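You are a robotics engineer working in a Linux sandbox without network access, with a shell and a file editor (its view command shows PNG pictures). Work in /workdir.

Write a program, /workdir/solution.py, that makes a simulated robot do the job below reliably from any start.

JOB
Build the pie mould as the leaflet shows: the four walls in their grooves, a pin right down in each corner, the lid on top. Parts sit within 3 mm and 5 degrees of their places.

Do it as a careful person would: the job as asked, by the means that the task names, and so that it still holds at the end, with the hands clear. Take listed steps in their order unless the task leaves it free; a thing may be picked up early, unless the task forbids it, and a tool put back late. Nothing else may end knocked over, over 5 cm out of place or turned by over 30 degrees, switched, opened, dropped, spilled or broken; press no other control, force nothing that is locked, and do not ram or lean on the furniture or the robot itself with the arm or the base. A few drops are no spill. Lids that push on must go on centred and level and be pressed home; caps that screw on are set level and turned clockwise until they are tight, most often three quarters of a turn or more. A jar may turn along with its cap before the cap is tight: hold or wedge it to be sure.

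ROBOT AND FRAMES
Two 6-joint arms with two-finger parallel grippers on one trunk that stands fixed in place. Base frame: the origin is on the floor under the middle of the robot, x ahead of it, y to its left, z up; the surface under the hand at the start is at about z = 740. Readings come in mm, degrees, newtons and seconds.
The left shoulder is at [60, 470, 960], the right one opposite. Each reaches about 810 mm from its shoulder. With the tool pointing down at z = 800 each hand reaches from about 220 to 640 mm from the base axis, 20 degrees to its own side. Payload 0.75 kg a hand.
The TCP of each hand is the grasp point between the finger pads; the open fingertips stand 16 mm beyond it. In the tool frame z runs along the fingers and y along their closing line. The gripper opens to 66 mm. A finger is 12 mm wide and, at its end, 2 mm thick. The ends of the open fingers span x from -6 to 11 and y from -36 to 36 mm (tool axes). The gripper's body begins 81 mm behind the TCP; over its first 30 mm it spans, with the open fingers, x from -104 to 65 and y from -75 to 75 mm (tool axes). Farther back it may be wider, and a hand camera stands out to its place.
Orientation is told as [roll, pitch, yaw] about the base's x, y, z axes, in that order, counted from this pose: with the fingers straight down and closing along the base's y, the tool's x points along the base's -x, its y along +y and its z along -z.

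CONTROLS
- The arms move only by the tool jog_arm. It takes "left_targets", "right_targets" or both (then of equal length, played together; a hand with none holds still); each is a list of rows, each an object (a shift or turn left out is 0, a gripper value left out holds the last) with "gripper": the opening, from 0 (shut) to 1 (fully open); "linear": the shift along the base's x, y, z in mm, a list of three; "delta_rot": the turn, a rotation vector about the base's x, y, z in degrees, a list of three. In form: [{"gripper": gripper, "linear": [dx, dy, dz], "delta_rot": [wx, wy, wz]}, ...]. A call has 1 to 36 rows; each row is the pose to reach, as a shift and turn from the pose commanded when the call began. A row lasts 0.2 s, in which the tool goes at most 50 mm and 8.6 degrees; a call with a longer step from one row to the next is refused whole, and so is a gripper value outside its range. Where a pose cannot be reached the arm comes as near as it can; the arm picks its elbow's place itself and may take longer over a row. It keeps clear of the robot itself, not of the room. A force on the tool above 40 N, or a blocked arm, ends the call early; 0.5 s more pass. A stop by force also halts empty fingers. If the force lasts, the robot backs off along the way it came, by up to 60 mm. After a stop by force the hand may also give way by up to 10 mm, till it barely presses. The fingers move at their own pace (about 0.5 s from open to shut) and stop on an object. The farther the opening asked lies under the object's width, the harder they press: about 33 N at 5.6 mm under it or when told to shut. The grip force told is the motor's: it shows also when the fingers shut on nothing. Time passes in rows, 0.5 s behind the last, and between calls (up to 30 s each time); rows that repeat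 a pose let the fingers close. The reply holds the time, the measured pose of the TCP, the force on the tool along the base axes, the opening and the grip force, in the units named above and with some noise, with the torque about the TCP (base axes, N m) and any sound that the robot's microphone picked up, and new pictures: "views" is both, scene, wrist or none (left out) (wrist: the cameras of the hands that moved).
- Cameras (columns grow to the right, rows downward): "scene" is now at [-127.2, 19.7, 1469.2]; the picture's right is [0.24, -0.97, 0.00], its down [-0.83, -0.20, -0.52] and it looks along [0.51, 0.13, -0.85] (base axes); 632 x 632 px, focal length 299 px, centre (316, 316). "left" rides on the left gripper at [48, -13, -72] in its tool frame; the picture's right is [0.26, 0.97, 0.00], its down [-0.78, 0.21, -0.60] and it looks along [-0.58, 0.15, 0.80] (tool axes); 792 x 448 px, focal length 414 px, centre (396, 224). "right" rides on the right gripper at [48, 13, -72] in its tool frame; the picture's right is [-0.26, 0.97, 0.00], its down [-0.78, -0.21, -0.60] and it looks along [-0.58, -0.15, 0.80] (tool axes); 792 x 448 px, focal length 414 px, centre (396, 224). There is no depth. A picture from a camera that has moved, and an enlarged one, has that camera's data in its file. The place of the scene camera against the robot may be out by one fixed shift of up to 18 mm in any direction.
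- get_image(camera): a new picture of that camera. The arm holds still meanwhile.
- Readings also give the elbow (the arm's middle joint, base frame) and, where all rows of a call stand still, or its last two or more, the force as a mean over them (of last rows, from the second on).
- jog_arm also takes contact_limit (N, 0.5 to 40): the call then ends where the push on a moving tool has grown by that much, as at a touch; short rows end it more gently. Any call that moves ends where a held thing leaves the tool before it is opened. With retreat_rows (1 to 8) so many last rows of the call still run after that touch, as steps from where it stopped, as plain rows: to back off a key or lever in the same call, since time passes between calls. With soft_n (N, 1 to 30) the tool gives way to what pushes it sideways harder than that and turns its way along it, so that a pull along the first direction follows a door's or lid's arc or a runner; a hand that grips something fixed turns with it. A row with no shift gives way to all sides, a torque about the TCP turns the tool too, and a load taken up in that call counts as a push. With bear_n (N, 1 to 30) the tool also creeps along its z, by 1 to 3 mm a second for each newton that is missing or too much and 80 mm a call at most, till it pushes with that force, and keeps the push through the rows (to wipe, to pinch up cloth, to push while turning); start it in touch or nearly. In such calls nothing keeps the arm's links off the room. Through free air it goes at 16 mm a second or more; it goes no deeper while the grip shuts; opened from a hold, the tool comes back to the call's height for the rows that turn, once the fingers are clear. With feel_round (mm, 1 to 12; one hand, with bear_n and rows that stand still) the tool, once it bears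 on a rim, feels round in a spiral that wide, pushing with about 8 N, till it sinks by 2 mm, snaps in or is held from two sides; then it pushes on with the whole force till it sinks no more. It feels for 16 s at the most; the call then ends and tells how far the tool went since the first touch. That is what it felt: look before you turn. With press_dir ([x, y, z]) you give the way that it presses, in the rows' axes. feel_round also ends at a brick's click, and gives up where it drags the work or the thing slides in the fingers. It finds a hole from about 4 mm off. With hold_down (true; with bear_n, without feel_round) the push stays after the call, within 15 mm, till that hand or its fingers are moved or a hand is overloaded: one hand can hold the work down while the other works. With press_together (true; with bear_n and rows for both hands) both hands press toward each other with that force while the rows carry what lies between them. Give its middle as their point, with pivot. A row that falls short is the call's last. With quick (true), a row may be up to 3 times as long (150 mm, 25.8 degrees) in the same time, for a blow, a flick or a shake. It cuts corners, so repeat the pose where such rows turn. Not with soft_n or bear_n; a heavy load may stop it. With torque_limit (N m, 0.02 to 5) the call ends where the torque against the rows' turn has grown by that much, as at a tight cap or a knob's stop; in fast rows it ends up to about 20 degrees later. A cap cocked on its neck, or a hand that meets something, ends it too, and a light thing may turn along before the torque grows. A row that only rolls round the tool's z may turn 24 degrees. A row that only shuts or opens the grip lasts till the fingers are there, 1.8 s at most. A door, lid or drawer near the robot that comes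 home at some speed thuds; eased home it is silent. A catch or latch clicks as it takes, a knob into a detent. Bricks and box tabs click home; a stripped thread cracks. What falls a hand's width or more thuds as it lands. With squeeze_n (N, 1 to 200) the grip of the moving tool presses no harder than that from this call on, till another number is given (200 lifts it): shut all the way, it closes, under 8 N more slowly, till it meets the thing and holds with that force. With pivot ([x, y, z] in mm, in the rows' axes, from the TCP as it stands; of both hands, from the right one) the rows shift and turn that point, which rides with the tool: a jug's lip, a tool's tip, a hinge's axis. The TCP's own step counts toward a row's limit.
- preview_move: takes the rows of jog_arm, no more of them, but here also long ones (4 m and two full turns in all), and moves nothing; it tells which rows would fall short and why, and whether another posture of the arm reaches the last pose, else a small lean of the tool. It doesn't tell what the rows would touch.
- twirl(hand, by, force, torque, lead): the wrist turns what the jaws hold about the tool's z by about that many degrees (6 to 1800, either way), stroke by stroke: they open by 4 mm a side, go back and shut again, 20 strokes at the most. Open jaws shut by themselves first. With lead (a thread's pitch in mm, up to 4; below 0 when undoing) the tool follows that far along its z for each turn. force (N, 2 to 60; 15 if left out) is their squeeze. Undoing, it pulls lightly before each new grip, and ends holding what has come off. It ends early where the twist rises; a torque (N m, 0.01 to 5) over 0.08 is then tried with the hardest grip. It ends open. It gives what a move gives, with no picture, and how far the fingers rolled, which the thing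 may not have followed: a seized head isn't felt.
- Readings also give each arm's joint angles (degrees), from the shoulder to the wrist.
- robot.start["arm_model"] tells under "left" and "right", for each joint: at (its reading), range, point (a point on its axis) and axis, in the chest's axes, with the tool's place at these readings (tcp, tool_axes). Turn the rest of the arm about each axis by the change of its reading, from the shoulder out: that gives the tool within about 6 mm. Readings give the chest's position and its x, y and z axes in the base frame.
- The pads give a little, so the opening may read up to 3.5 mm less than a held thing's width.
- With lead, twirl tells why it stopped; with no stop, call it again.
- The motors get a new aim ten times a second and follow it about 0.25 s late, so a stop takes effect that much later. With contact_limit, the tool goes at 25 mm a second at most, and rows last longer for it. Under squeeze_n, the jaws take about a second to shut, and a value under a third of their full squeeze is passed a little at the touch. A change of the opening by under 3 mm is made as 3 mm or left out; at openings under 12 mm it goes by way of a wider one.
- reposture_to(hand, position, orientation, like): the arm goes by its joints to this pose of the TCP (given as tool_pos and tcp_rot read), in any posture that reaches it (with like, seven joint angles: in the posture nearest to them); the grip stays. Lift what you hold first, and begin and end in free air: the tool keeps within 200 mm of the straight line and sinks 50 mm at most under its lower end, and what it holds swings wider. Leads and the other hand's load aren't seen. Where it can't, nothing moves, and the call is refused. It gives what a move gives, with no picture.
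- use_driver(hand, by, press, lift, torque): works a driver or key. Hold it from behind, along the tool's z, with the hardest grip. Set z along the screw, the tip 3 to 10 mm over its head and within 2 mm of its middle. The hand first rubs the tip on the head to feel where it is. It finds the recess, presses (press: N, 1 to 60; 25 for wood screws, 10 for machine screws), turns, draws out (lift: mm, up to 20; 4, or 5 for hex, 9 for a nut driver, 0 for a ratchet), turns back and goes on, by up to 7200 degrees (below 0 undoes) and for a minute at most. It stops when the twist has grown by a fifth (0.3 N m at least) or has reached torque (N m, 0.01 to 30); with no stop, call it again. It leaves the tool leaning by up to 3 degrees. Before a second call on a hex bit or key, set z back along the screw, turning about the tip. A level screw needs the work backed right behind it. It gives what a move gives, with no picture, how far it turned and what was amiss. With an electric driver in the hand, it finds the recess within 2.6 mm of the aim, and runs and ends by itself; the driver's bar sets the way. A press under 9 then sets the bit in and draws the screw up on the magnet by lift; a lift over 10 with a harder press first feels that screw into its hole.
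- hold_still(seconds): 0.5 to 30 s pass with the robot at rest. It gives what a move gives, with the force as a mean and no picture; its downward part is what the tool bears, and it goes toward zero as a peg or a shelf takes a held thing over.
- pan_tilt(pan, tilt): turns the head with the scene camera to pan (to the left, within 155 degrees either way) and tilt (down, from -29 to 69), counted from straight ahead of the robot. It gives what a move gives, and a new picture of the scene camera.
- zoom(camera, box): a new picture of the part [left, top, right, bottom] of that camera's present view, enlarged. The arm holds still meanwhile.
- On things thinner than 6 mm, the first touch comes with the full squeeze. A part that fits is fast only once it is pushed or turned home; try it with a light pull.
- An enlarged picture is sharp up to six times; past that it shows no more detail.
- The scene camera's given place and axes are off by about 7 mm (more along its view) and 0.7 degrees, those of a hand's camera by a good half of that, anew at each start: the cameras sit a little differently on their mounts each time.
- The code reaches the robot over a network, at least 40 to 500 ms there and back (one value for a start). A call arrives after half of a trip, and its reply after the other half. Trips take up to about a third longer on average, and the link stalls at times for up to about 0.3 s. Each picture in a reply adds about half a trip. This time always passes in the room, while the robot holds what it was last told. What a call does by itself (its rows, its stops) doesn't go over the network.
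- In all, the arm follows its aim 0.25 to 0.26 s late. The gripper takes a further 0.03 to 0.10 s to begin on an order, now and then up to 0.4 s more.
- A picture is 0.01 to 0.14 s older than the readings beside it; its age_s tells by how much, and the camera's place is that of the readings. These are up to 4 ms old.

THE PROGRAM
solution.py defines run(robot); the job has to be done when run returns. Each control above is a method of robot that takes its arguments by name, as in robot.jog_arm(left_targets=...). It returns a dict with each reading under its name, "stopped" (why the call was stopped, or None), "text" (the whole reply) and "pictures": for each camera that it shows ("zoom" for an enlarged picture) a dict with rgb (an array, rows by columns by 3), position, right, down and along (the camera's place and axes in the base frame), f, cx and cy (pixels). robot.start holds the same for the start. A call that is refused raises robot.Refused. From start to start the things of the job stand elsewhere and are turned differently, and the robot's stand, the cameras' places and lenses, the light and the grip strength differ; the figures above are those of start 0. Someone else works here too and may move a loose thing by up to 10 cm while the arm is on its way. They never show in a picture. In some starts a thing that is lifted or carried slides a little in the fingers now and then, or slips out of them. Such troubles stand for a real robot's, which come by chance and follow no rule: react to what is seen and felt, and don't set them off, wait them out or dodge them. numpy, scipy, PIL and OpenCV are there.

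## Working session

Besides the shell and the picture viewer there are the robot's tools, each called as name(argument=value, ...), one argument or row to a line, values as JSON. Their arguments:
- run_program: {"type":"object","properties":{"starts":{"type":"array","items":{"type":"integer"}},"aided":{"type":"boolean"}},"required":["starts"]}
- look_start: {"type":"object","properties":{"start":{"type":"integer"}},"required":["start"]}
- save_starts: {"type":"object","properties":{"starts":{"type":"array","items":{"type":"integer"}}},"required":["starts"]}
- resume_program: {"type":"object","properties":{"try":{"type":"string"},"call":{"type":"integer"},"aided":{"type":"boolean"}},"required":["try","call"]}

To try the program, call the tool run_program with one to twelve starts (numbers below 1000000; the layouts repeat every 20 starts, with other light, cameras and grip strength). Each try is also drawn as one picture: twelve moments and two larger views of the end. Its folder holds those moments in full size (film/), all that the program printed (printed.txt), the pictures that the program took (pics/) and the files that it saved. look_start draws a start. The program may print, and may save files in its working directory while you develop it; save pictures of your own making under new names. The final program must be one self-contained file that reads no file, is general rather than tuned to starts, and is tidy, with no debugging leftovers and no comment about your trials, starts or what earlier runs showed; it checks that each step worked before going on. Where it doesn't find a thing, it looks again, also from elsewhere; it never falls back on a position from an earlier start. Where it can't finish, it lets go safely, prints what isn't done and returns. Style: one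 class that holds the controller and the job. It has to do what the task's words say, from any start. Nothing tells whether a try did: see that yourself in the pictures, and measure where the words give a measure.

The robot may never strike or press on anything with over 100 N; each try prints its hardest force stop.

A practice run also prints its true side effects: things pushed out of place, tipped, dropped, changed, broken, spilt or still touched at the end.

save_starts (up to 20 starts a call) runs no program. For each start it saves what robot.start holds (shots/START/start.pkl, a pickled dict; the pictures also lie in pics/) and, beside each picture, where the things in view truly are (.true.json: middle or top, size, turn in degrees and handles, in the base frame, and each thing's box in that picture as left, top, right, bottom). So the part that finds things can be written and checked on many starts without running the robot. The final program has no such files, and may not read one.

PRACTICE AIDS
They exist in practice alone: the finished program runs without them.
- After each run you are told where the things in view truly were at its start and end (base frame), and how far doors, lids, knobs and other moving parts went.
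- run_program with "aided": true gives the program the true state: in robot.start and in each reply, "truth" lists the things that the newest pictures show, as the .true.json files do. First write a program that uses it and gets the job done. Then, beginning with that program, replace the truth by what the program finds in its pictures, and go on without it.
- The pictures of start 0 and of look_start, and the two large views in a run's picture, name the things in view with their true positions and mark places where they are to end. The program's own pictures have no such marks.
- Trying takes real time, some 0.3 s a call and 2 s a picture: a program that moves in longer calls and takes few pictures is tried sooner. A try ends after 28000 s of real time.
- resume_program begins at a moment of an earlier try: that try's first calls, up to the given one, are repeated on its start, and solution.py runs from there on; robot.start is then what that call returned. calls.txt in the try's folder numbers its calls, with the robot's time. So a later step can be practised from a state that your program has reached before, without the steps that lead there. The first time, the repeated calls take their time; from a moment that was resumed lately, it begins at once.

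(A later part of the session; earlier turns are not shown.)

```bash
cd /workdir/dev && cat src/b_est.py
```

```text
# ---------------------------------------------------------------- grasps and viewpoints

STILL, UP = np.eye(4), np.array([0, 0, 1.0])
WALLS = ('long', 'short')
TURNS = {'long': (0, 180), 'short': (0, 180), 'pin': range(0, 360, 15), 'lid': (0, 180)}
RISE = {'long': 10, 'short': 10, 'pin': 65, 'lid': 15}     # from its seat till a part is free
# how a part may have stirred since it was seen: at rest (own axes), in the fingers (tool axes)
STIR = {'long': (1, 1, 1, 0.5, 3, 0.5), 'short': (1, 1, 1, 1, 4, 1), 'pin': (1, 1, 3, 1, 1, 0),
        'lid': (2, 2, 1, 1, 1, 1.5), 'base': (0.7, 0.7, 0, 0, 0, 0.4),
        'held': (3.5, 0.3, 3.5, 1, 3, 0.5)}
# ways out of a tight place: mm straight up, back along the fingers, and up by the shoulder joint
DETOURS = [(0, 0, 0), (30, 0, 0), (0, 50, 0), (0, 0, 45), (65, 0, 0), (0, 0, 85), (0, 110, 0),
           (110, 0, 0), (0, 0, 140), (70, 90, 0), (0, 0, 250), (0, 120, 250)]
DRIFT = np.array([0.6, 0.6, 0.6, 0.16, 0.16, 0.16])        # what the arm model leaves unexplained


def raised(T, height):
    return pose(height * UP) @ T


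def way_out(T, aloft):
    """The direction in which fingers leave a grip: upward in their own plane, or straight back."""
    up = UP - T[2, 1] * T[:3, 1]
    return -T[:3, 2] if aloft or T[2, 2] > -0.35 else up / norm(up)


def grasp_at(spot, axes, width, cost, depth=6, family=None, spare=False):
    """A grip whose fingertips pass a spot of the part by that depth.

    Grips of one family differ only by the part's symmetry; those without one cannot set the
    part in. A spare one leaves room for the other hand to take over.
    """
    T = pose(spot) @ axes @ pose((0, 0, depth - 6) - PAD)
    return Record(T=T, width=width, gap=width + (20 if depth == 6 else 11), cost=cost, depth=depth,
                  family=family, spare=spare, back=carry(T, (0, 0, -90)))


def wall_grasps(kind):
    half, knuckle, heights, places = ((90, 18, (60,), range(-60, 61, 10)) if kind == 'long' else
                                      (40, 54.2, (61, 65), range(-21, 22, 7)))
    bulges = model(PIECES[kind][1:])
    for side, roll in itertools.product((-1, 1), (0, 180)):
        on_plate = [grasp_at((0, side * y, z), tool_axes(90 * side, tilt, roll), 3,
                             (y / (6.4 + half / 4.2)) ** 2 + (z - heights[0]) / 3 + (tilt / 35) ** 2,
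                             family=(y, z, tilt, roll), spare=y < -half / 3 and tilt >= 40)
                    for y in places for z in heights for tilt in range(0, 66, 5)]
        on_plate += [grasp_at((0, side * y, 11), TOOL_DOWN @ tool_axes(90 * side, tilt, roll), 3, 6,
                              spare=True)
                     for y in (19 - half, 0) for tilt in range(0, 91, 15)]
        yield from (g for g in on_plate if clearance(finger_model(3), g.T, bulges, STILL) > 1)
        for tilt in range(-45, 66, 10) if kind == 'short' else ():
            yield grasp_at((0, -side * half, 61), tool_axes(90 * side, tilt, roll), 11,
                           6 + (tilt / 35) ** 2, spare=True)
        for face, slant in itertools.product((-90, 90), range(-10, 51, 10)):      # a knuckle's ends
            axes = spin(2, -face * side * slant / 90) @ spin(1, face) @ spin(2, 90 + roll)
            yield grasp_at((0, side * (half + 3), knuckle), axes, 36, 6 + (slant / 30) ** 2, depth=3)


def pin_grasps():
    for heading, roll in itertools.product(TURNS['pin'], (0, 180)):
        for depth, tilt in [(6, tilt) for tilt in range(0, 66, 5)] + [(3, t) for t in range(40, 101, 5)]:
            yield grasp_at((0, 0, 74), tool_axes(heading, tilt, roll), 13, 6 - depth + (tilt / 45) ** 2
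                           if depth < 6 else (tilt / 35) ** 2, depth,
                           family=(depth, tilt, roll) if tilt <= 70 else None)
        for tilt in range(40, 131, 15):
            yield grasp_at((0, 0, 45), tool_axes(heading, tilt, roll), 4, 5, depth=3, spare=True)


def lid_grasps():
    for heading, tilt, roll in itertools.product(range(0, 360, 15), range(0, 66, 5), (0, 180)):
        yield grasp_at((0, 0, 33), tool_axes(heading, tilt, roll), 27, (tilt / 35) ** 2,
                       family=(heading % 180, tilt, roll))


@functools.lru_cache(None)
def grasps(kind):
    return list(wall_grasps(kind) if kind in WALLS else pin_grasps() if kind == 'pin' else lid_grasps())


def attitudes(kind, anyhow):
    """Turns in which a part may rest: flat or upright, or else propped up in any way."""
    tilts, rolls = {'pin': (84.6,), 'lid': (0,), 'base': (0,)}.get(kind, (0, 90)), (0,)
    if anyhow and kind != 'base':
        tilts = range(10, 51 if kind == 'lid' else 171, 20)
        rolls = (0,) if kind == 'pin' else range(0, 180, 20)
    return [spin(2, turn) @ spin(1, tilt) @ spin(2, roll) for tilt in tilts for roll in rolls
            for turn in range(-90, 270 if tilt else 90, 15 if anyhow else 8)]


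def viewpoint(hand, target, distance, heading, tilt):
    """The tool pose from which its camera sees the target between the fingertips."""
    axes = tool_axes(heading, tilt, 0)
    return pose(target - carry(axes @ MOUNTS[hand], (0, -0.1 * distance, distance))) @ axes


def cheapest(options, surcharge, patience=np.inf):
    """The least total of a (cost, ...) option and its surcharge, and that option or None.

    Surcharges are slow to reckon; the search ends after so many that were no better.
    """
    least, best, waited = np.inf, None, 0
    for cost, *option in sorted(options, key=lambda option: option[0]):
        if cost >= least or best and waited > patience:
            break
        total = cost + surcharge(*option)
        waited += 1
        if total < least:
            least, best, waited = total, option, 0
    return least, best


class MouldBuilder:
    """The estimate of the scene, the control of the arms and the job."""

    def __init__(self, robot):
        self.robot = robot
        self.random = np.random.default_rng(0)
        self.lenses = {camera: make_view(camera, picture)
                       for camera, picture in robot.start['pictures'].items()}
        # Each frame is parent @ before @ (six numbers of the state) @ after.
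        self.tree = {'stand': ('kit', STILL, pose((-500, 0, -752))),
                     'scene camera': ('stand', STILL, STILL)}
        spreads = {'stand': (100, 100, 3, 0.1, 0.1, 6), 'scene camera': (10, 10, 12, 0.7, 0.7, 0.7)}
        for hand, side in HANDS.items():
            for name, parent, before, spread in (
                    (' base', 'stand', pose((60, -470 * side, 960)), (4, 4, 4, 0.1, 0.1, 0.1)),
                    (' joints', hand + ' base', STILL, (0.8, 0.8, 0.8, 2, 2, 2.5)),
                    ('', hand + ' joints', STILL, DRIFT),
                    (' camera', hand, MOUNTS[hand], (3, 3, 7, 0.3, 0.3, 0.3))):
                self.tree[hand + name], spreads[hand + name] = (parent, before, STILL), spread
        for part in PARTS:
            self.tree[part] = ('kit', PARTS[part].home, STILL)
            spreads[part] = (0.3, 0.3, 0, 0, 0, 0.1) if part == 'base' else (1, 1, 0.2, 0.7, 0.7, 0.7)
        self.block = {name: slice(6 * i, 6 * i + 6) for i, name in enumerate(self.tree)}
        self.x = np.zeros(6 * len(self.tree))
        self.P = np.diag(np.concatenate([spreads[name] for name in self.tree]) ** 2.0)
        self.q, self.gap, self.aim = {}, {}, {}
        self.lost, self.sighted = set(), []
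        self.tries, self.nudges = Counter(), Counter()
        self.lead = {hand: np.array([-FRICTION, FRICTION]) for hand in HANDS}
        self.read(robot.start)

    # ------------------------------------------------------------ the estimate

    def frame(self, name, x=None):
        """The pose of a frame of the tree in the kit's frame."""
        if name == 'kit':
            return STILL
        parent, before, after = self.tree[name]
        own = (self.x if x is None else x)[self.block[name]]
        if name.endswith(' joints'):
            hand = name.split()[0]
            return self.frame(parent, x) @ links(hand, self.q[hand] + own)[-1]
        return self.frame(parent, x) @ before @ pose(own[:3], own[3:]) @ after

    def motion(self, name, x):
        """How a frame moves for each number of the state."""
        J = np.zeros((6, len(x)))
        while name != 'kit':
            parent, before, _ = self.tree[name]
            own, columns = x[self.block[name]], J[:, self.block[name]]
            T = self.frame(parent, x) @ before
            if name.endswith(' joints'):
                hand = name.split()[0]
                columns[:] = twists(*joint_lines(hand, T @ links(hand, self.q[hand] + own)))
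            else:
                columns[:3, :3] = T[:3, :3]
                T = T @ pose(own[:3], own[3:])
                columns[:, 3:] = twists(T[:3, 3], T[:3, :3].T)
            name = parent
        return J

    def doubt(self, name, spread, keep=1.0):
        """Keeps that share of what is known of a frame's own numbers, and adds a spread."""
        block = self.block[name]
        self.x[block] *= keep
        self.P[block] *= keep
        self.P[:, block] *= keep
        self.P[block, block] += np.diag(np.square(spread))

    def attach(self, part, parent, spread, T=None):
        """Lets a part rest on the kit or ride with a hand; the spread is about its foot or the grip."""
        local = inv(self.frame(parent)) @ (self.frame(part) if T is None else T)
        before = pose(PAD) if parent in HANDS else local
        self.tree[part] = (parent, before, inv(before) @ local)
        self.doubt(part, spread, keep=0)

    def holder(self, part):
        parent = self.tree[part][0]
        return parent if parent in HANDS else None

    def load(self, hand):
        return [part for part in PARTS if self.holder(part) == hand]

    def known(self, without=None):
        return [part for part in PARTS if part != without and part not in self.lost]

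    def seat(self, part):
        return self.frame('base') @ PARTS[part].seat

    def middle(self, part):
        return carry(self.frame(part), self.shape(part).centre)

    def read(self, reply):
        """Takes over the joint angles (from the TCP, which reads more finely) and the openings."""
        for hand, side in HANDS.items():
            T = pose(np.subtract(reply[hand + '_tool_pos'], (60, -470 * side, 960)))
            T[:3, :3] = Rotation.from_euler('xyz', reply[hand + '_tcp_rot'], degrees=True).as_matrix()
            q = joints_for(hand, T @ TOOL_DOWN, 1 if reply[hand + '_joint angles'][5] >= 0 else -1)
            turned = norm(q - self.q.get(hand, q))
            keep = np.exp(-(turned + min(2 * turned, 2)) / 80)
            self.doubt(hand, DRIFT * np.sqrt(1 - keep ** 2), keep)
            self.q[hand], self.gap[hand] = q, reply[hand + '_finger_gap']

    def tool_at(self, hand, q):
        """Where the tool truly is at these joint readings."""
        drift = self.x[self.block[hand]]
        return (self.frame(hand + ' base') @ links(hand, q + self.x[self.block[hand + ' joints']])[-1]
                @ pose(drift[:3], drift[3:]))

    def solve(self, hand, T):
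        """The joint readings at which the tool truly is at T."""
        drift = self.x[self.block[hand]]
        local = inv(self.frame(hand + ' base')) @ T @ inv(pose(drift[:3], drift[3:]))
        return joints_for(hand, local) - self.x[self.block[hand + ' joints']]

    def arm_bodies(self, hand, q=None, gap=None):
        """Fingers, palm, forearm and upper arm, each as (model, pose)."""
        q = self.q[hand] if q is None else q
        gap = self.gap[hand] if gap is None else gap
        frames = self.frame(hand + ' base') @ links(hand, q + self.x[self.block[hand + ' joints']])
        tool = self.tool_at(hand, q)
        return [(finger_model(max(round(gap), 0)), tool), (palm_model(hand), tool),
                (FORE, frames[2]), (UPPER, frames[1])]

    def shape(self, name):
        return KIT if name == 'kit' else FINGERTIPS if name in HANDS else MODELS[PARTS[name].kind]

    # ------------------------------------------------------------ seeing

    def take(self, camera, point=None, scale=0.45):
        """A picture; enlarged round the point to about so many mm a pixel, if one is given."""
        lens = self.lenses[camera]
        if point is not None:
            local = carry(inv(self.frame(camera + ' camera')), point)
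            zoom = min(6, local[2] / lens.f / scale)
            if zoom > 1.2:
                half = lens.size / 2 / zoom
                middle = np.clip(pixels(lens, local), half, lens.size - half)
                corners = np.r_[middle - half, middle + half].round().astype(int).tolist()
                return make_view(camera, self.robot.zoom(camera=camera, box=corners)['pictures']['zoom'])
        return make_view(camera, self.robot.get_image(camera=camera)['pictures'][camera])

    def samples(self, view, names, x, step=5, margin=-3):
        """Points on the visible edges of the named frames' models."""
        camera = self.frame(view.camera + ' camera', x)
        blockers = [(self.shape(name), self.frame(name, x))
                    for name in dict.fromkeys(['kit', *self.known(), *names])]
        blockers += self.arm_bodies('left') + self.arm_bodies('right')
        owners, points, directions = [], [], []
        for i, name in enumerate(names):
            M = inv(camera) @ self.frame(name, x)
            lines = carry(M, outline(self.shape(name), inv(M)[:3, 3]))
            spots, along = spread_along(view, lines, step, margin)
            owners.append(np.full(len(spots), i))
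            points.append(spots)
            directions.append(along)
        owners, points, directions = map(np.concatenate, (owners, points, directions))
        seen = np.ones(len(points), bool)
        for shape, T in blockers if view.camera not in names else ():
            M = inv(T) @ camera
            seen[seen] = ~hidden(shape, M[:3, 3], carry(M, points[seen]))
        return Record(view=view, names=names, x=x, owners=owners[seen], points=points[seen],
                      directions=directions[seen], spots=pixels(view, points[seen]),
                      normals=image_normals(view, points[seen], directions[seen]))

    def moved(self, sample, x):
        """The sample's spots and normals at another state."""
        points, directions = sample.points.copy(), sample.directions.copy()
        camera = sample.view.camera + ' camera'
        old, new = self.frame(camera, sample.x), inv(self.frame(camera, x))
        for i, name in enumerate(sample.names):
            M, own = new @ self.frame(name, x) @ inv(self.frame(name, sample.x)) @ old, sample.owners == i
            points[own], directions[own] = carry(M, points[own]), directions[own] @ M[:3, :3].T
        return pixels(sample.view, points), image_normals(sample.view, points, directions)

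    def slopes(self, sample, x):
        """How far each spot moves along its normal for each number of the state."""
        camera = sample.view.camera + ' camera'
        T, depth = self.frame(camera, sample.x), sample.points[:, 2:]
        inward = (sample.normals * sample.points[:, :2]).sum(1, keepdims=True) / depth
        pull = (np.c_[sample.normals, -inward] * sample.view.f / depth) @ T[:3, :3].T
        lever = np.c_[pull, np.cross(carry(T, sample.points), pull)]
        J = -lever @ self.motion(camera, x)
        for i, name in enumerate(sample.names):
            J[sample.owners == i] += lever[sample.owners == i] @ self.motion(name, x)
        return J

    def posterior(self, x, J, offsets, weights):
        """State and covariance, given offsets measured from where the spots lie at x."""
        live = np.flatnonzero(np.abs(J).max(0) > 1e-9)
        J, P = J[:, live], self.P[np.ix_(live, live)]
        information = J.T @ (J * weights[:, None])
        gain = self.P[:, live] @ inv(np.eye(len(live)) + information @ P)
        return (self.x + gain @ (J.T @ (weights * (offsets + J @ (x - self.x)[live]))),
                self.P - gain @ information @ self.P[live])

    def guesses(self, view, names, most):
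        """States, drawn from the estimate's spread, at which the models lie well on the view."""
        sample = self.samples(view, names, self.x, step=7, margin=20)
        if len(sample.spots) < 15:
            return []
        draws = 1.2 * self.random.standard_normal((most, len(self.x))) @ np.linalg.cholesky(
            self.P + 1e-8 * np.eye(len(self.x))).T
        trial = np.array([self.moved(sample, self.x + draw)[0] - sample.spots for draw in draws[:20]])
        shifts = trial.mean(1)
        narrow, wide = np.sqrt(np.abs(np.linalg.eigvalsh(shifts.T @ shifts / len(shifts))))
        warp = (trial - shifts[:, None]).std()
        if wide + warp < 1.5:
            return []
        radius = np.clip(2.5 * narrow + 2, 4, 56)
        left_over = max(0, 1 - radius / (2.5 * wide))
        found = []
        for draw in draws[:int(20 + 6 * (warp + left_over * wide / 3) ** 2)]:
            spots, normals = self.moved(sample, self.x + draw)
            back = (sample.spots - spots).mean(0) * (1 - left_over)
            merit, shift = best_shift(view, spots + back, normals, radius)
            found.append((merit, self.x + draw, spots + back + shift))
        states, taken = [], []
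        for _, x, wanted in sorted(found, key=lambda guess: -guess[0]):
            if all(norm(wanted - other, axis=1).mean() > 2 for other in taken):
                for _ in range(2):
                    offsets = ((wanted - self.moved(sample, x)[0]) * sample.normals).sum(1)
                    x = self.posterior(x, self.slopes(sample, x), offsets, np.full(len(offsets), 0.1))[0]
                states.append(x)
                taken.append(wanted)
            if len(states) == 5:
                break
        return states

    def refine(self, views, names, x):
        """Draws the models' edges onto those in the views, starting at the state x."""
        for blurs in ((3, 2.5, 2, 1.5, 1.2, 1), (1.3, 1, 1)):
            samples = [s for s in (self.samples(view, names, x) for view in views) if len(s.spots)]
            if not samples:
                return Record(merit=-np.inf, quality=0, count=0)
            J = np.concatenate([self.slopes(sample, x) for sample in samples])
            peaks, strengths = map(np.concatenate, zip(*(
                edge_peaks(s.view, s.spots, s.normals) for s in samples)))
            rough = np.concatenate([0.12 * s.view.f / s.points[:, 2] for s in samples])
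            origin = x
            for blur in np.repeat(blurs, 2):
                variance = blur ** 2 + rough ** 2
                miss = peaks - (J @ (x - origin))[:, None]
                shares = strengths * np.exp(-miss ** 2 / (2 * variance[:, None]))
                support = shares.sum(1) + 1e-9
                x, P = self.posterior(origin, J, (shares * peaks).sum(1) / support,
                                      support / (support + 0.15) / (3 * variance))
        scores = np.log1p(support / 0.15)
        surprise = (x - self.x) @ np.linalg.solve(self.P + 1e-8 * np.eye(len(x)), x - self.x)
        return Record(x=x, P=(P + P.T) / 2, quality=scores.mean(), count=len(scores),
                      merit=(scores - 0.6).sum() - 0.7 * surprise)

    def best_fit(self, views, names, most):
        starts = [self.x] + [x for view in views for x in self.guesses(view, names, most)]
        return max((self.refine(views, names, x) for x in starts), key=lambda result: result.merit)

    def fit(self, views, names, need=0.9, most=400):
        """Updates the estimate from the views, if the named models are there to be seen."""
        best = self.best_fit(views, names, most)
        good = best.quality > need and best.count >= 20 and best.merit > 0
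        if good:
            self.x, self.P = best.x, best.P
        return good

    def landmarks(self, without=None):
        """The kit and the parts that lie at well-known places on it."""
        return ['kit'] + [part for part in self.known(without) if not self.holder(part)
                          and np.trace(self.P[self.block[part], self.block[part]][:3, :3]) < 9]

    def look(self, part, scale=0.45):
        """Pictures from the cameras that see the part, each fitted to the things round it."""
        middle, views = self.middle(part) - 25 * UP * bool(self.holder(part)), []
        for camera, lens in self.lenses.items():
            seen = self.samples(lens, [part], self.x, step=2)
            if camera == 'scene' or 2 * seen.points[:, 2].sum() / lens.f > 50:
                views.append(self.take(camera, middle, scale))
                self.fit(views[-1:], self.landmarks(without=part))
        return views

    def locate(self, part, views=None):
        """Finds where a part is now, in the fingers or at rest; False if it does not show there."""
        views, held = views or self.look(part), self.holder(part)
        stir, P = np.array(STIR['held' if held else PARTS[part].kind]), self.P.copy()
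        for widen in [1, 3] + [(1, 1, 1, 1, 12, 1)] * bool(held):
            self.doubt(part, stir * widen)
            if self.fit(views, [part], need=1.1):
                return True
        self.P = P
        return False

    def require(self, part):
        views = self.look(part)
        self.review(['base'], views)
        if 'base' in self.lost or not self.locate(part, views):
            raise RuntimeError(f'the {part} or the base is not where it was')

    def review(self, parts, views):
        """Locates anew those parts that should show well and do not; failing that, they are lost."""
        for part in parts:
            match = self.refine(views, [part], self.x)
            if match.count > 120 and match.quality < 1.3 and not self.locate(part, views):
                self.lost.add(part)

    def unexplained(self, view):
        """The view without the arms, the room and the edges of things whose places are known."""
        camera = self.frame(view.camera + ' camera')
        grid = np.moveaxis(np.mgrid[2:view.size[0]:4, 2:view.size[1]:4], 0, 2).transpose(1, 0, 2)
        ground = on_level(view, camera, grid.reshape(-1, 2), 0)
        free = (np.abs(ground[:, 0] + 14) < 214) & ~screened(
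            self.arm_bodies('left') + self.arm_bodies('right'), camera[:3, 3], ground)
        mask = cv2.erode(free.reshape(grid.shape[:2]).astype(np.float32), np.ones((5, 5)))
        mask = cv2.resize(mask, view.size.tolist())
        for spot in self.samples(view, self.landmarks(), self.x, step=2).spots:
            cv2.circle(mask, spot.astype(int).tolist(), 2, 0, -1)
        return Record(**{**vars(view), 'maps': None, 'gx': view.gx * mask[..., None],
                         'gy': view.gy * mask[..., None]})

    def sightings(self, view, part, turns, reach):
        """The poses round its last place at which a part's outline best matches the view."""
        shape, camera = self.shape(part), self.frame(view.camera + ' camera')
        coarse = view if PARTS[part].kind == 'pin' else halved(view)

        def match(view, T, radius):
            M = inv(camera) @ T
            eye, middle = inv(M)[:3, 3], carry(M, shape.centre)
            points, along = spread_along(view, carry(M, outline(shape, eye)), 5, radius)
            seen = ~hidden(shape, eye, carry(inv(M), points))
            if seen.sum() < 15 or middle[2] < 100:
                return 0, T
            merit, shift = best_shift(view, pixels(view, points[seen]),
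                                      image_normals(view, points[seen], along[seen]),
                                      min(120, radius * view.f / middle[2]))
            place = carry(T, shape.centre)
            return (merit / np.sqrt(seen.sum()),
                    pose(on_level(view, camera, pixels(view, middle) + shift, place[2]) - place) @ T)

        def varied(T, degrees):
            middle = carry(T, shape.centre)
            ray = (middle - camera[:3, 3]) / norm(middle - camera[:3, 3])
            return pose(middle + ray * self.random.normal(0, 2.5 * degrees),
                        self.random.normal(0, degrees, 3)) @ pose(-middle) @ T

        def distinct(matches, count):
            best, ends = [], []
            for _, T in sorted(matches, key=lambda match: -match[0]):
                here = carry(T, [shape.centre, shape.centre + 30 * UP])
                if len(best) < count and all(norm(here - other) > 12 for other in ends):
                    best.append(T)
                    ends.append(here)
            return best

        radius = 60 if coarse is view else 110
        span = np.arange(radius - reach, reach, 2 * radius)
        places = self.middle(part)[:2] + list(itertools.product(span - span.mean(), repeat=2))
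        matches = [match(coarse, pose((*place - carry(turn, shape.centre)[:2],
                                       -carry(turn, shape.corners)[:, 2].min())) @ turn, radius + 10)
                   for place in places for turn in turns]
        for seen_in, count, degrees in ((coarse, 80, 7), (coarse, 40, 5), (view, 30, 3)):
            matches = [match(seen_in, varied(T, degrees * (i > 0)), 10)
                       for T in distinct(matches, count) for i in range(20)]
        return distinct(matches, 6)

    def scan(self, views, part, anyhow, reach):
        """Tries a lost part where it was, at its places in the kit, and all round."""
        kind, last, views = PARTS[part].kind, self.frame(part), [self.unexplained(v) for v in views]
        trials = [(25, T, np.add(STIR[kind], 1), []) for T in (last, PARTS[part].home, self.seat(part))]
        trials += [(0, T, (15, 15, 15, 4, 4, 4), [view])
                   for view in views for T in self.sightings(view, part, attitudes(kind, anyhow), reach)]
        x, P, tree, best = self.x, self.P, dict(self.tree), (10, None)
        things = self.obstacles('left', part, other_arm=False)
        for bonus, T, spread, first_views in trials:
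            self.x, self.P = x.copy(), P.copy()
            self.attach(part, 'kit', spread, T)
            if first_views:
                first = self.refine(first_views, [part], self.x)
                if first.quality < 1:
                    continue
                self.x, self.P = first.x, first.P
                self.doubt(part, (0.5,) * 6)
            result = self.best_fit(views, [part], 150)
            if result.quality > 1.15 and result.count >= 20:
                T = self.frame(part, result.x)
                gap = 0 if kind == 'base' else min(clearance(MODELS[kind], T, *thing) for thing in things)
                touching = gap < 4 and (bonus > 0 or gap > -4)
                repeats = sum(norm((T - earlier)[:3, 3]) < 8 for earlier in self.sighted)
                score = touching * (bonus + (result.quality - 1) * result.count) / (1 + repeats / 2)
                self.debug.append((round(score), bonus, round(result.quality, 2), result.count, round(gap), carry(T, self.shape(part).centre)))
                best = max(best, (score, T), key=lambda trial: trial[0])
        self.x, self.P, self.tree = x, P, tree
        if best[1] is not None:
            self.lost.discard(part)
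            self.sighted.append(best[1])
            self.attach(part, 'kit', STIR['base'] if kind == 'base' else (1,) * 6, best[1])
            self.fit(views, [part])

    def find_kit(self):
        """Finds the kit with the head camera, which then stays as it is."""
        for pan, widen in ((0, 0), (25, 40), (-25, 40), (0, 80)):
            reply = self.robot.pan_tilt(pan=pan, tilt=50)
            picture = reply['pictures']['scene']
            u, _, v = np.linalg.svd(np.c_[picture['right'], picture['down'], picture['along']])
            given = pose(picture['position'])
            given[:3, :3] = u @ v
            self.tree['scene camera'] = ('stand', given, STILL)
            self.doubt('stand', (widen, widen, 0, 0, 0, widen / 2))
            if (self.fit([make_view('scene', picture)], ['kit', *PARTS], need=0.7, most=2500)
                    and self.fit([self.take('scene', (-40, 0, 0), 1.2)], ['kit', *PARTS], need=1.2)):
                return
        raise RuntimeError('the kit is not to be seen')
```

```bash
cd /workdir/dev && cat src/c_move.py src/z_run.py
```

```text
    # ------------------------------------------------------------ moving

    def take_command(self, hand):
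        """Sets the arm's command, which the rows count from, to where the arm is."""
        aim = self.q[hand] - sag(hand, self.q[hand])
        T = pose((60, -470 * HANDS[hand], 960)) @ links(hand, aim)[-1]
        angles = Rotation.from_matrix((T @ TOOL_DOWN)[:3, :3]).as_euler('xyz', degrees=True)
        self.aim[hand] = self.q[hand]
        self.read(self.robot.reposture_to(hand=hand, position=T[:3, 3].tolist(),
                                          orientation=angles.tolist(),
                                          like=np.insert(aim, 2, 0).tolist()))
        self.aim[hand] = aim

    def send(self, hand, aims, gap=None):
        """Plays joint commands, one a row."""
        steps = [self.aim[hand]]
        for aim in aims:
            while self.distance(hand, steps[-1], aim) > 43:
                steps.append(next(q for q in np.linspace(aim, steps[-1], 200)
                                  if self.distance(hand, steps[-1], q) < 30))
            steps.append(aim)
        for chunk in np.array_split(steps[1:], 1 + (len(steps) - 2) // 36):
            origin = links(hand, self.aim[hand])[-1]
            rows = [{'linear': (T[:3, 3] - origin[:3, 3]).tolist(),
                     'delta_rot': turn_of(T @ inv(origin)).tolist(),
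                     **({} if gap is None else {'gripper': gap / OPEN})}
                    for T in (links(hand, aim)[-1] for aim in chunk)]
            reply = self.robot.jog_arm(**{hand + '_targets': rows})
            self.aim[hand] = chunk[-1]
            self.read(reply)
            if reply['stopped'] or 'out of reach' in reply['text']:
                self.take_command(hand)
                raise RuntimeError(f'the {hand} arm fell short: {reply["stopped"] or "out of reach"}')

    @staticmethod
    def distance(hand, q_from, q_to):
        """The length of a step in mm, with a degree of turn counted as several."""
        step = inv(links(hand, q_from)[-1]) @ links(hand, q_to)[-1]
        return max(norm(step[:3, 3]), 5.2 * norm(turn_of(step)), 4 * np.abs(q_to - q_from).max())

    def drive(self, hand, path, free=True):
        """Follows joint readings, one a row, leading each joint by its friction; then rests.

        How far a move through free air falls short or long corrects those leads.
        """
        lead, aims = self.lead[hand], []
        for last, q in zip([self.q[hand], *path], path):
            push = np.clip((q - last) / 0.01, -1, 1)
            rest = q - sag(hand, q) + lead.mean(0)
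            aims.append(rest + push * (lead[1] - lead[0]) / 2)
        self.send(hand, aims + [aims[-1]] * 2 + [rest])
        if free:
            miss = np.clip(path[-1] - self.q[hand], -0.5, 0.5)
            lead += miss * (0.25 * np.abs(push) + 0.06 * np.outer((-1, 1), push))

    def rest(self, hand, gap=None, rows=1):
        """Takes the load off the joints where they are, and moves the fingers if asked."""
        self.send(hand, [self.q[hand] - sag(hand, self.q[hand]) + self.lead[hand].mean(0)] * rows, gap)

    def grip(self, hand, gap):
        if abs(gap - self.gap[hand]) > 1.5:
            self.rest(hand, gap, rows=5)

    def clear_view(self, hand):
        if not self.load(hand):
            self.grip(hand, OPEN)

    def slide(self, hand, T, speed=5.0, free=True):
        """Moves the tool in a straight line, at so many mm a row and slower at the end."""
        start = self.frame(hand)
        length = max(norm(T[:3, 3] - start[:3, 3]), 3 * norm(turn_of(inv(start) @ T)), 1e-3)
        left = [length]
        while left[-1] > 0:
            left.append(max(0, left[-1] - min(speed, 0.7 + 0.3 * left[-1])))
        path = [self.solve(hand, blend(start, T, 1 - rest / length)) for rest in left[1:]]
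        if any((q < LOWEST - 4).any() or (q > HIGHEST + 4).any() for q in path):
            raise RuntimeError(f'the {hand} arm does not reach')
        self.drive(hand, path, free)
        if T[2, 3] < start[2, 3] - 3 and self.frame(hand)[2, 3] > T[2, 3] + 9:
            raise RuntimeError(f'something is in the way of the {hand} hand')

    def settle(self, hand, T, point, tolerance=(1.1, 1.1, 3.5), free=True):
        """Brings a point that rides with the tool to where it is with the tool at T."""
        for _ in range(5):
            if norm(carry(self.frame(hand) - T, point) / tolerance) < 1:
                return
            self.slide(hand, T, free=free)

    def obstacles(self, hand, without=None, other_arm=True):
        things = [(ROOM, STILL), (KIT, STILL), (DECK, self.frame('stand'))]
        things += [(self.shape(part), self.frame(part)) for part in self.known(without)
                   if self.holder(part) != hand]
        things += [(COLUMN, self.frame(side + ' base')) for side in HANDS]
        return things + (self.arm_bodies(OTHER[hand]) if other_arm else [])

    def room(self, hand, q, obstacles):
        """The clearance of the arm, and of what it holds, at these joint readings."""
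        bodies = self.arm_bodies(hand, q)[:3]
        to_there = bodies[0][1] @ inv(self.frame(hand))
        bodies += [(self.shape(part), to_there @ self.frame(part)) for part in self.load(hand)]
        return min(clearance(*body, *thing) for body in bodies for thing in obstacles)

    def route(self, hand, goal):
        """Joint readings, one a row, along a clear way to the goal; slow where it is tight."""
        obstacles, ends = self.obstacles(hand), (tuple(self.q[hand]), tuple(goal))
        places = [self.tool_at(hand, q) for q in ends]
        rooms = [self.room(hand, q, obstacles) for q in ends]
        if rooms[1] < 0:
            raise RuntimeError(f'the {hand} hand has no room at its goal')

        @functools.lru_cache(None)
        def leg(a, b, margin):
            if any(q not in ends and strain(q) == np.inf for q in (a, b)):
                return None
            coarse = np.linspace(a, b, 6)
            length = sum(self.distance(hand, *pair) for pair in zip(coarse, coarse[1:]))
            path = np.linspace(a, b, 2 + int(length / 14))
            speeds = np.zeros(len(path))
            for i in self.random.permutation(len(path)):
                room, at = self.room(hand, path[i], obstacles), self.tool_at(hand, path[i])
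                allowed = [0.7 * near - 1 + margin / 70 * max(0, norm((at - end)[:3, 3]) - 35)
                           for near, end in zip(rooms, places)]
                if room < min(margin, *allowed):
                    return None
                speeds[i] = np.clip(0.7 * room, 6, 36)
            return path, speeds

        def ways():
            """Set detours from either end first, then two trees of random steps that grow together."""
            outs, homes = [[tuple((self.solve(hand, raised(T, up) @ pose((0, 0, -back))) if up or back
                                   else np.array(q)) - (0, swing / 11, 0, 0, 0, 0))
                            for up, back, swing in DETOURS] for q, T in zip(ends, places)]
            for margin in (22, 10):
                for i, k in sorted(np.ndindex(len(outs), len(homes)),
                                   key=lambda pair: np.sum(DETOURS[pair[0]] + DETOURS[pair[1]])):
                    yield (ends[0], outs[i], homes[k], ends[1]), margin
            trees = [[(end, q) for q in stops if leg(end, q, 10)] for end, stops in zip(ends, (outs, homes))]
            for i in range(800 * all(trees)):
                mine, theirs = trees[i % 2], trees[1 - i % 2]
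                branch = mine[self.random.integers(len(mine))]
                step = np.subtract(theirs[0][0], branch[-1]) * (self.random.random(6) < 0.3)
                q = tuple(branch[-1] + step + self.random.normal(0, (10, 8, 10, 20, 15, 30)))
                if leg(branch[-1], q, 10):
                    mine.append((*branch, q))
                    other = min(theirs, key=lambda other: norm(np.subtract(other[-1], q)))
                    yield (mine[-1] + other[::-1])[::1 - i % 2 * 2], 10

        for stops, margin in ways():
            legs = [(a, b, margin) for a, b in zip(stops, stops[1:]) if a != b]
            if all(leg(*piece) for piece in legs[::-1][:1] + legs):
                return [q for piece in legs for q in self.paced(hand, *leg(*piece))]
        raise RuntimeError(f'the {hand} arm has no clear way')

    def paced(self, hand, path, speeds):
        """The path in steps of about those speeds, with a gentle start and end."""
        along = np.cumsum([0] + [self.distance(hand, a, b) for a, b in zip(path, path[1:])])
        marks = [0]
        while len(marks) < 2 or marks[-1] < along[-1]:
            done = marks[-1]
            marks.append(done + min(np.interp(done, along, speeds), 8 + 0.7 * done,
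                                    2 + 0.5 * (along[-1] - done)))
        return np.transpose([np.interp(marks[1:], along, column) for column in np.transpose(path)])

    def travel(self, hand, T):
        goal = self.solve(hand, T)
        if strain(goal) == np.inf:
            raise RuntimeError(f'the {hand} arm does not reach')
        self.drive(hand, self.route(hand, goal))

    def calibrate(self, hand):
        """Learns the errors of the hand's camera mount and joints from its own pictures."""
        self.grip(hand, OPEN)
        side, visited = HANDS[hand], []
        for distance in (340, 280, 240, 220):
            here, options = self.q[hand], []
            for target, heading, tilt in itertools.product(
                    ((-90, -200 * side, 20), (-10, 0, 10), (-70, 170 * side, 20)),
                    range(0, 360, 30), (-55, -30, -5, 15)):
                T = viewpoint(hand, target, distance, heading, tilt)
                self.q[hand] = self.solve(hand, T)
                J = self.motion(hand + ' joints', self.x)
                J = np.r_[J[:3] + np.cross(J[3:].T, T[:3, 3]).T, J[3:] / RAD] / DRIFT[:, None]
                gain = np.linalg.slogdet(np.eye(6) + J @ self.P @ J.T)[1]
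                if all(norm(self.q[hand] - q) > 40 for q in visited):
                    options.append((strain(self.q[hand]) / 3 - gain + norm(self.q[hand] - here) / 200, T))
            self.q[hand] = here
            obstacles = self.obstacles(hand)
            _, choice = cheapest(options, lambda T: np.where(
                self.room(hand, self.solve(hand, T), obstacles) > distance / 5, 0, np.inf))
            self.travel(hand, choice[0])
            visited.append(self.q[hand])
            view = self.take(hand)
            self.fit([view], [hand], need=1.2, most=1500)
            self.fit([view], self.landmarks())


def run(robot):
    MouldBuilder(robot).build()
```

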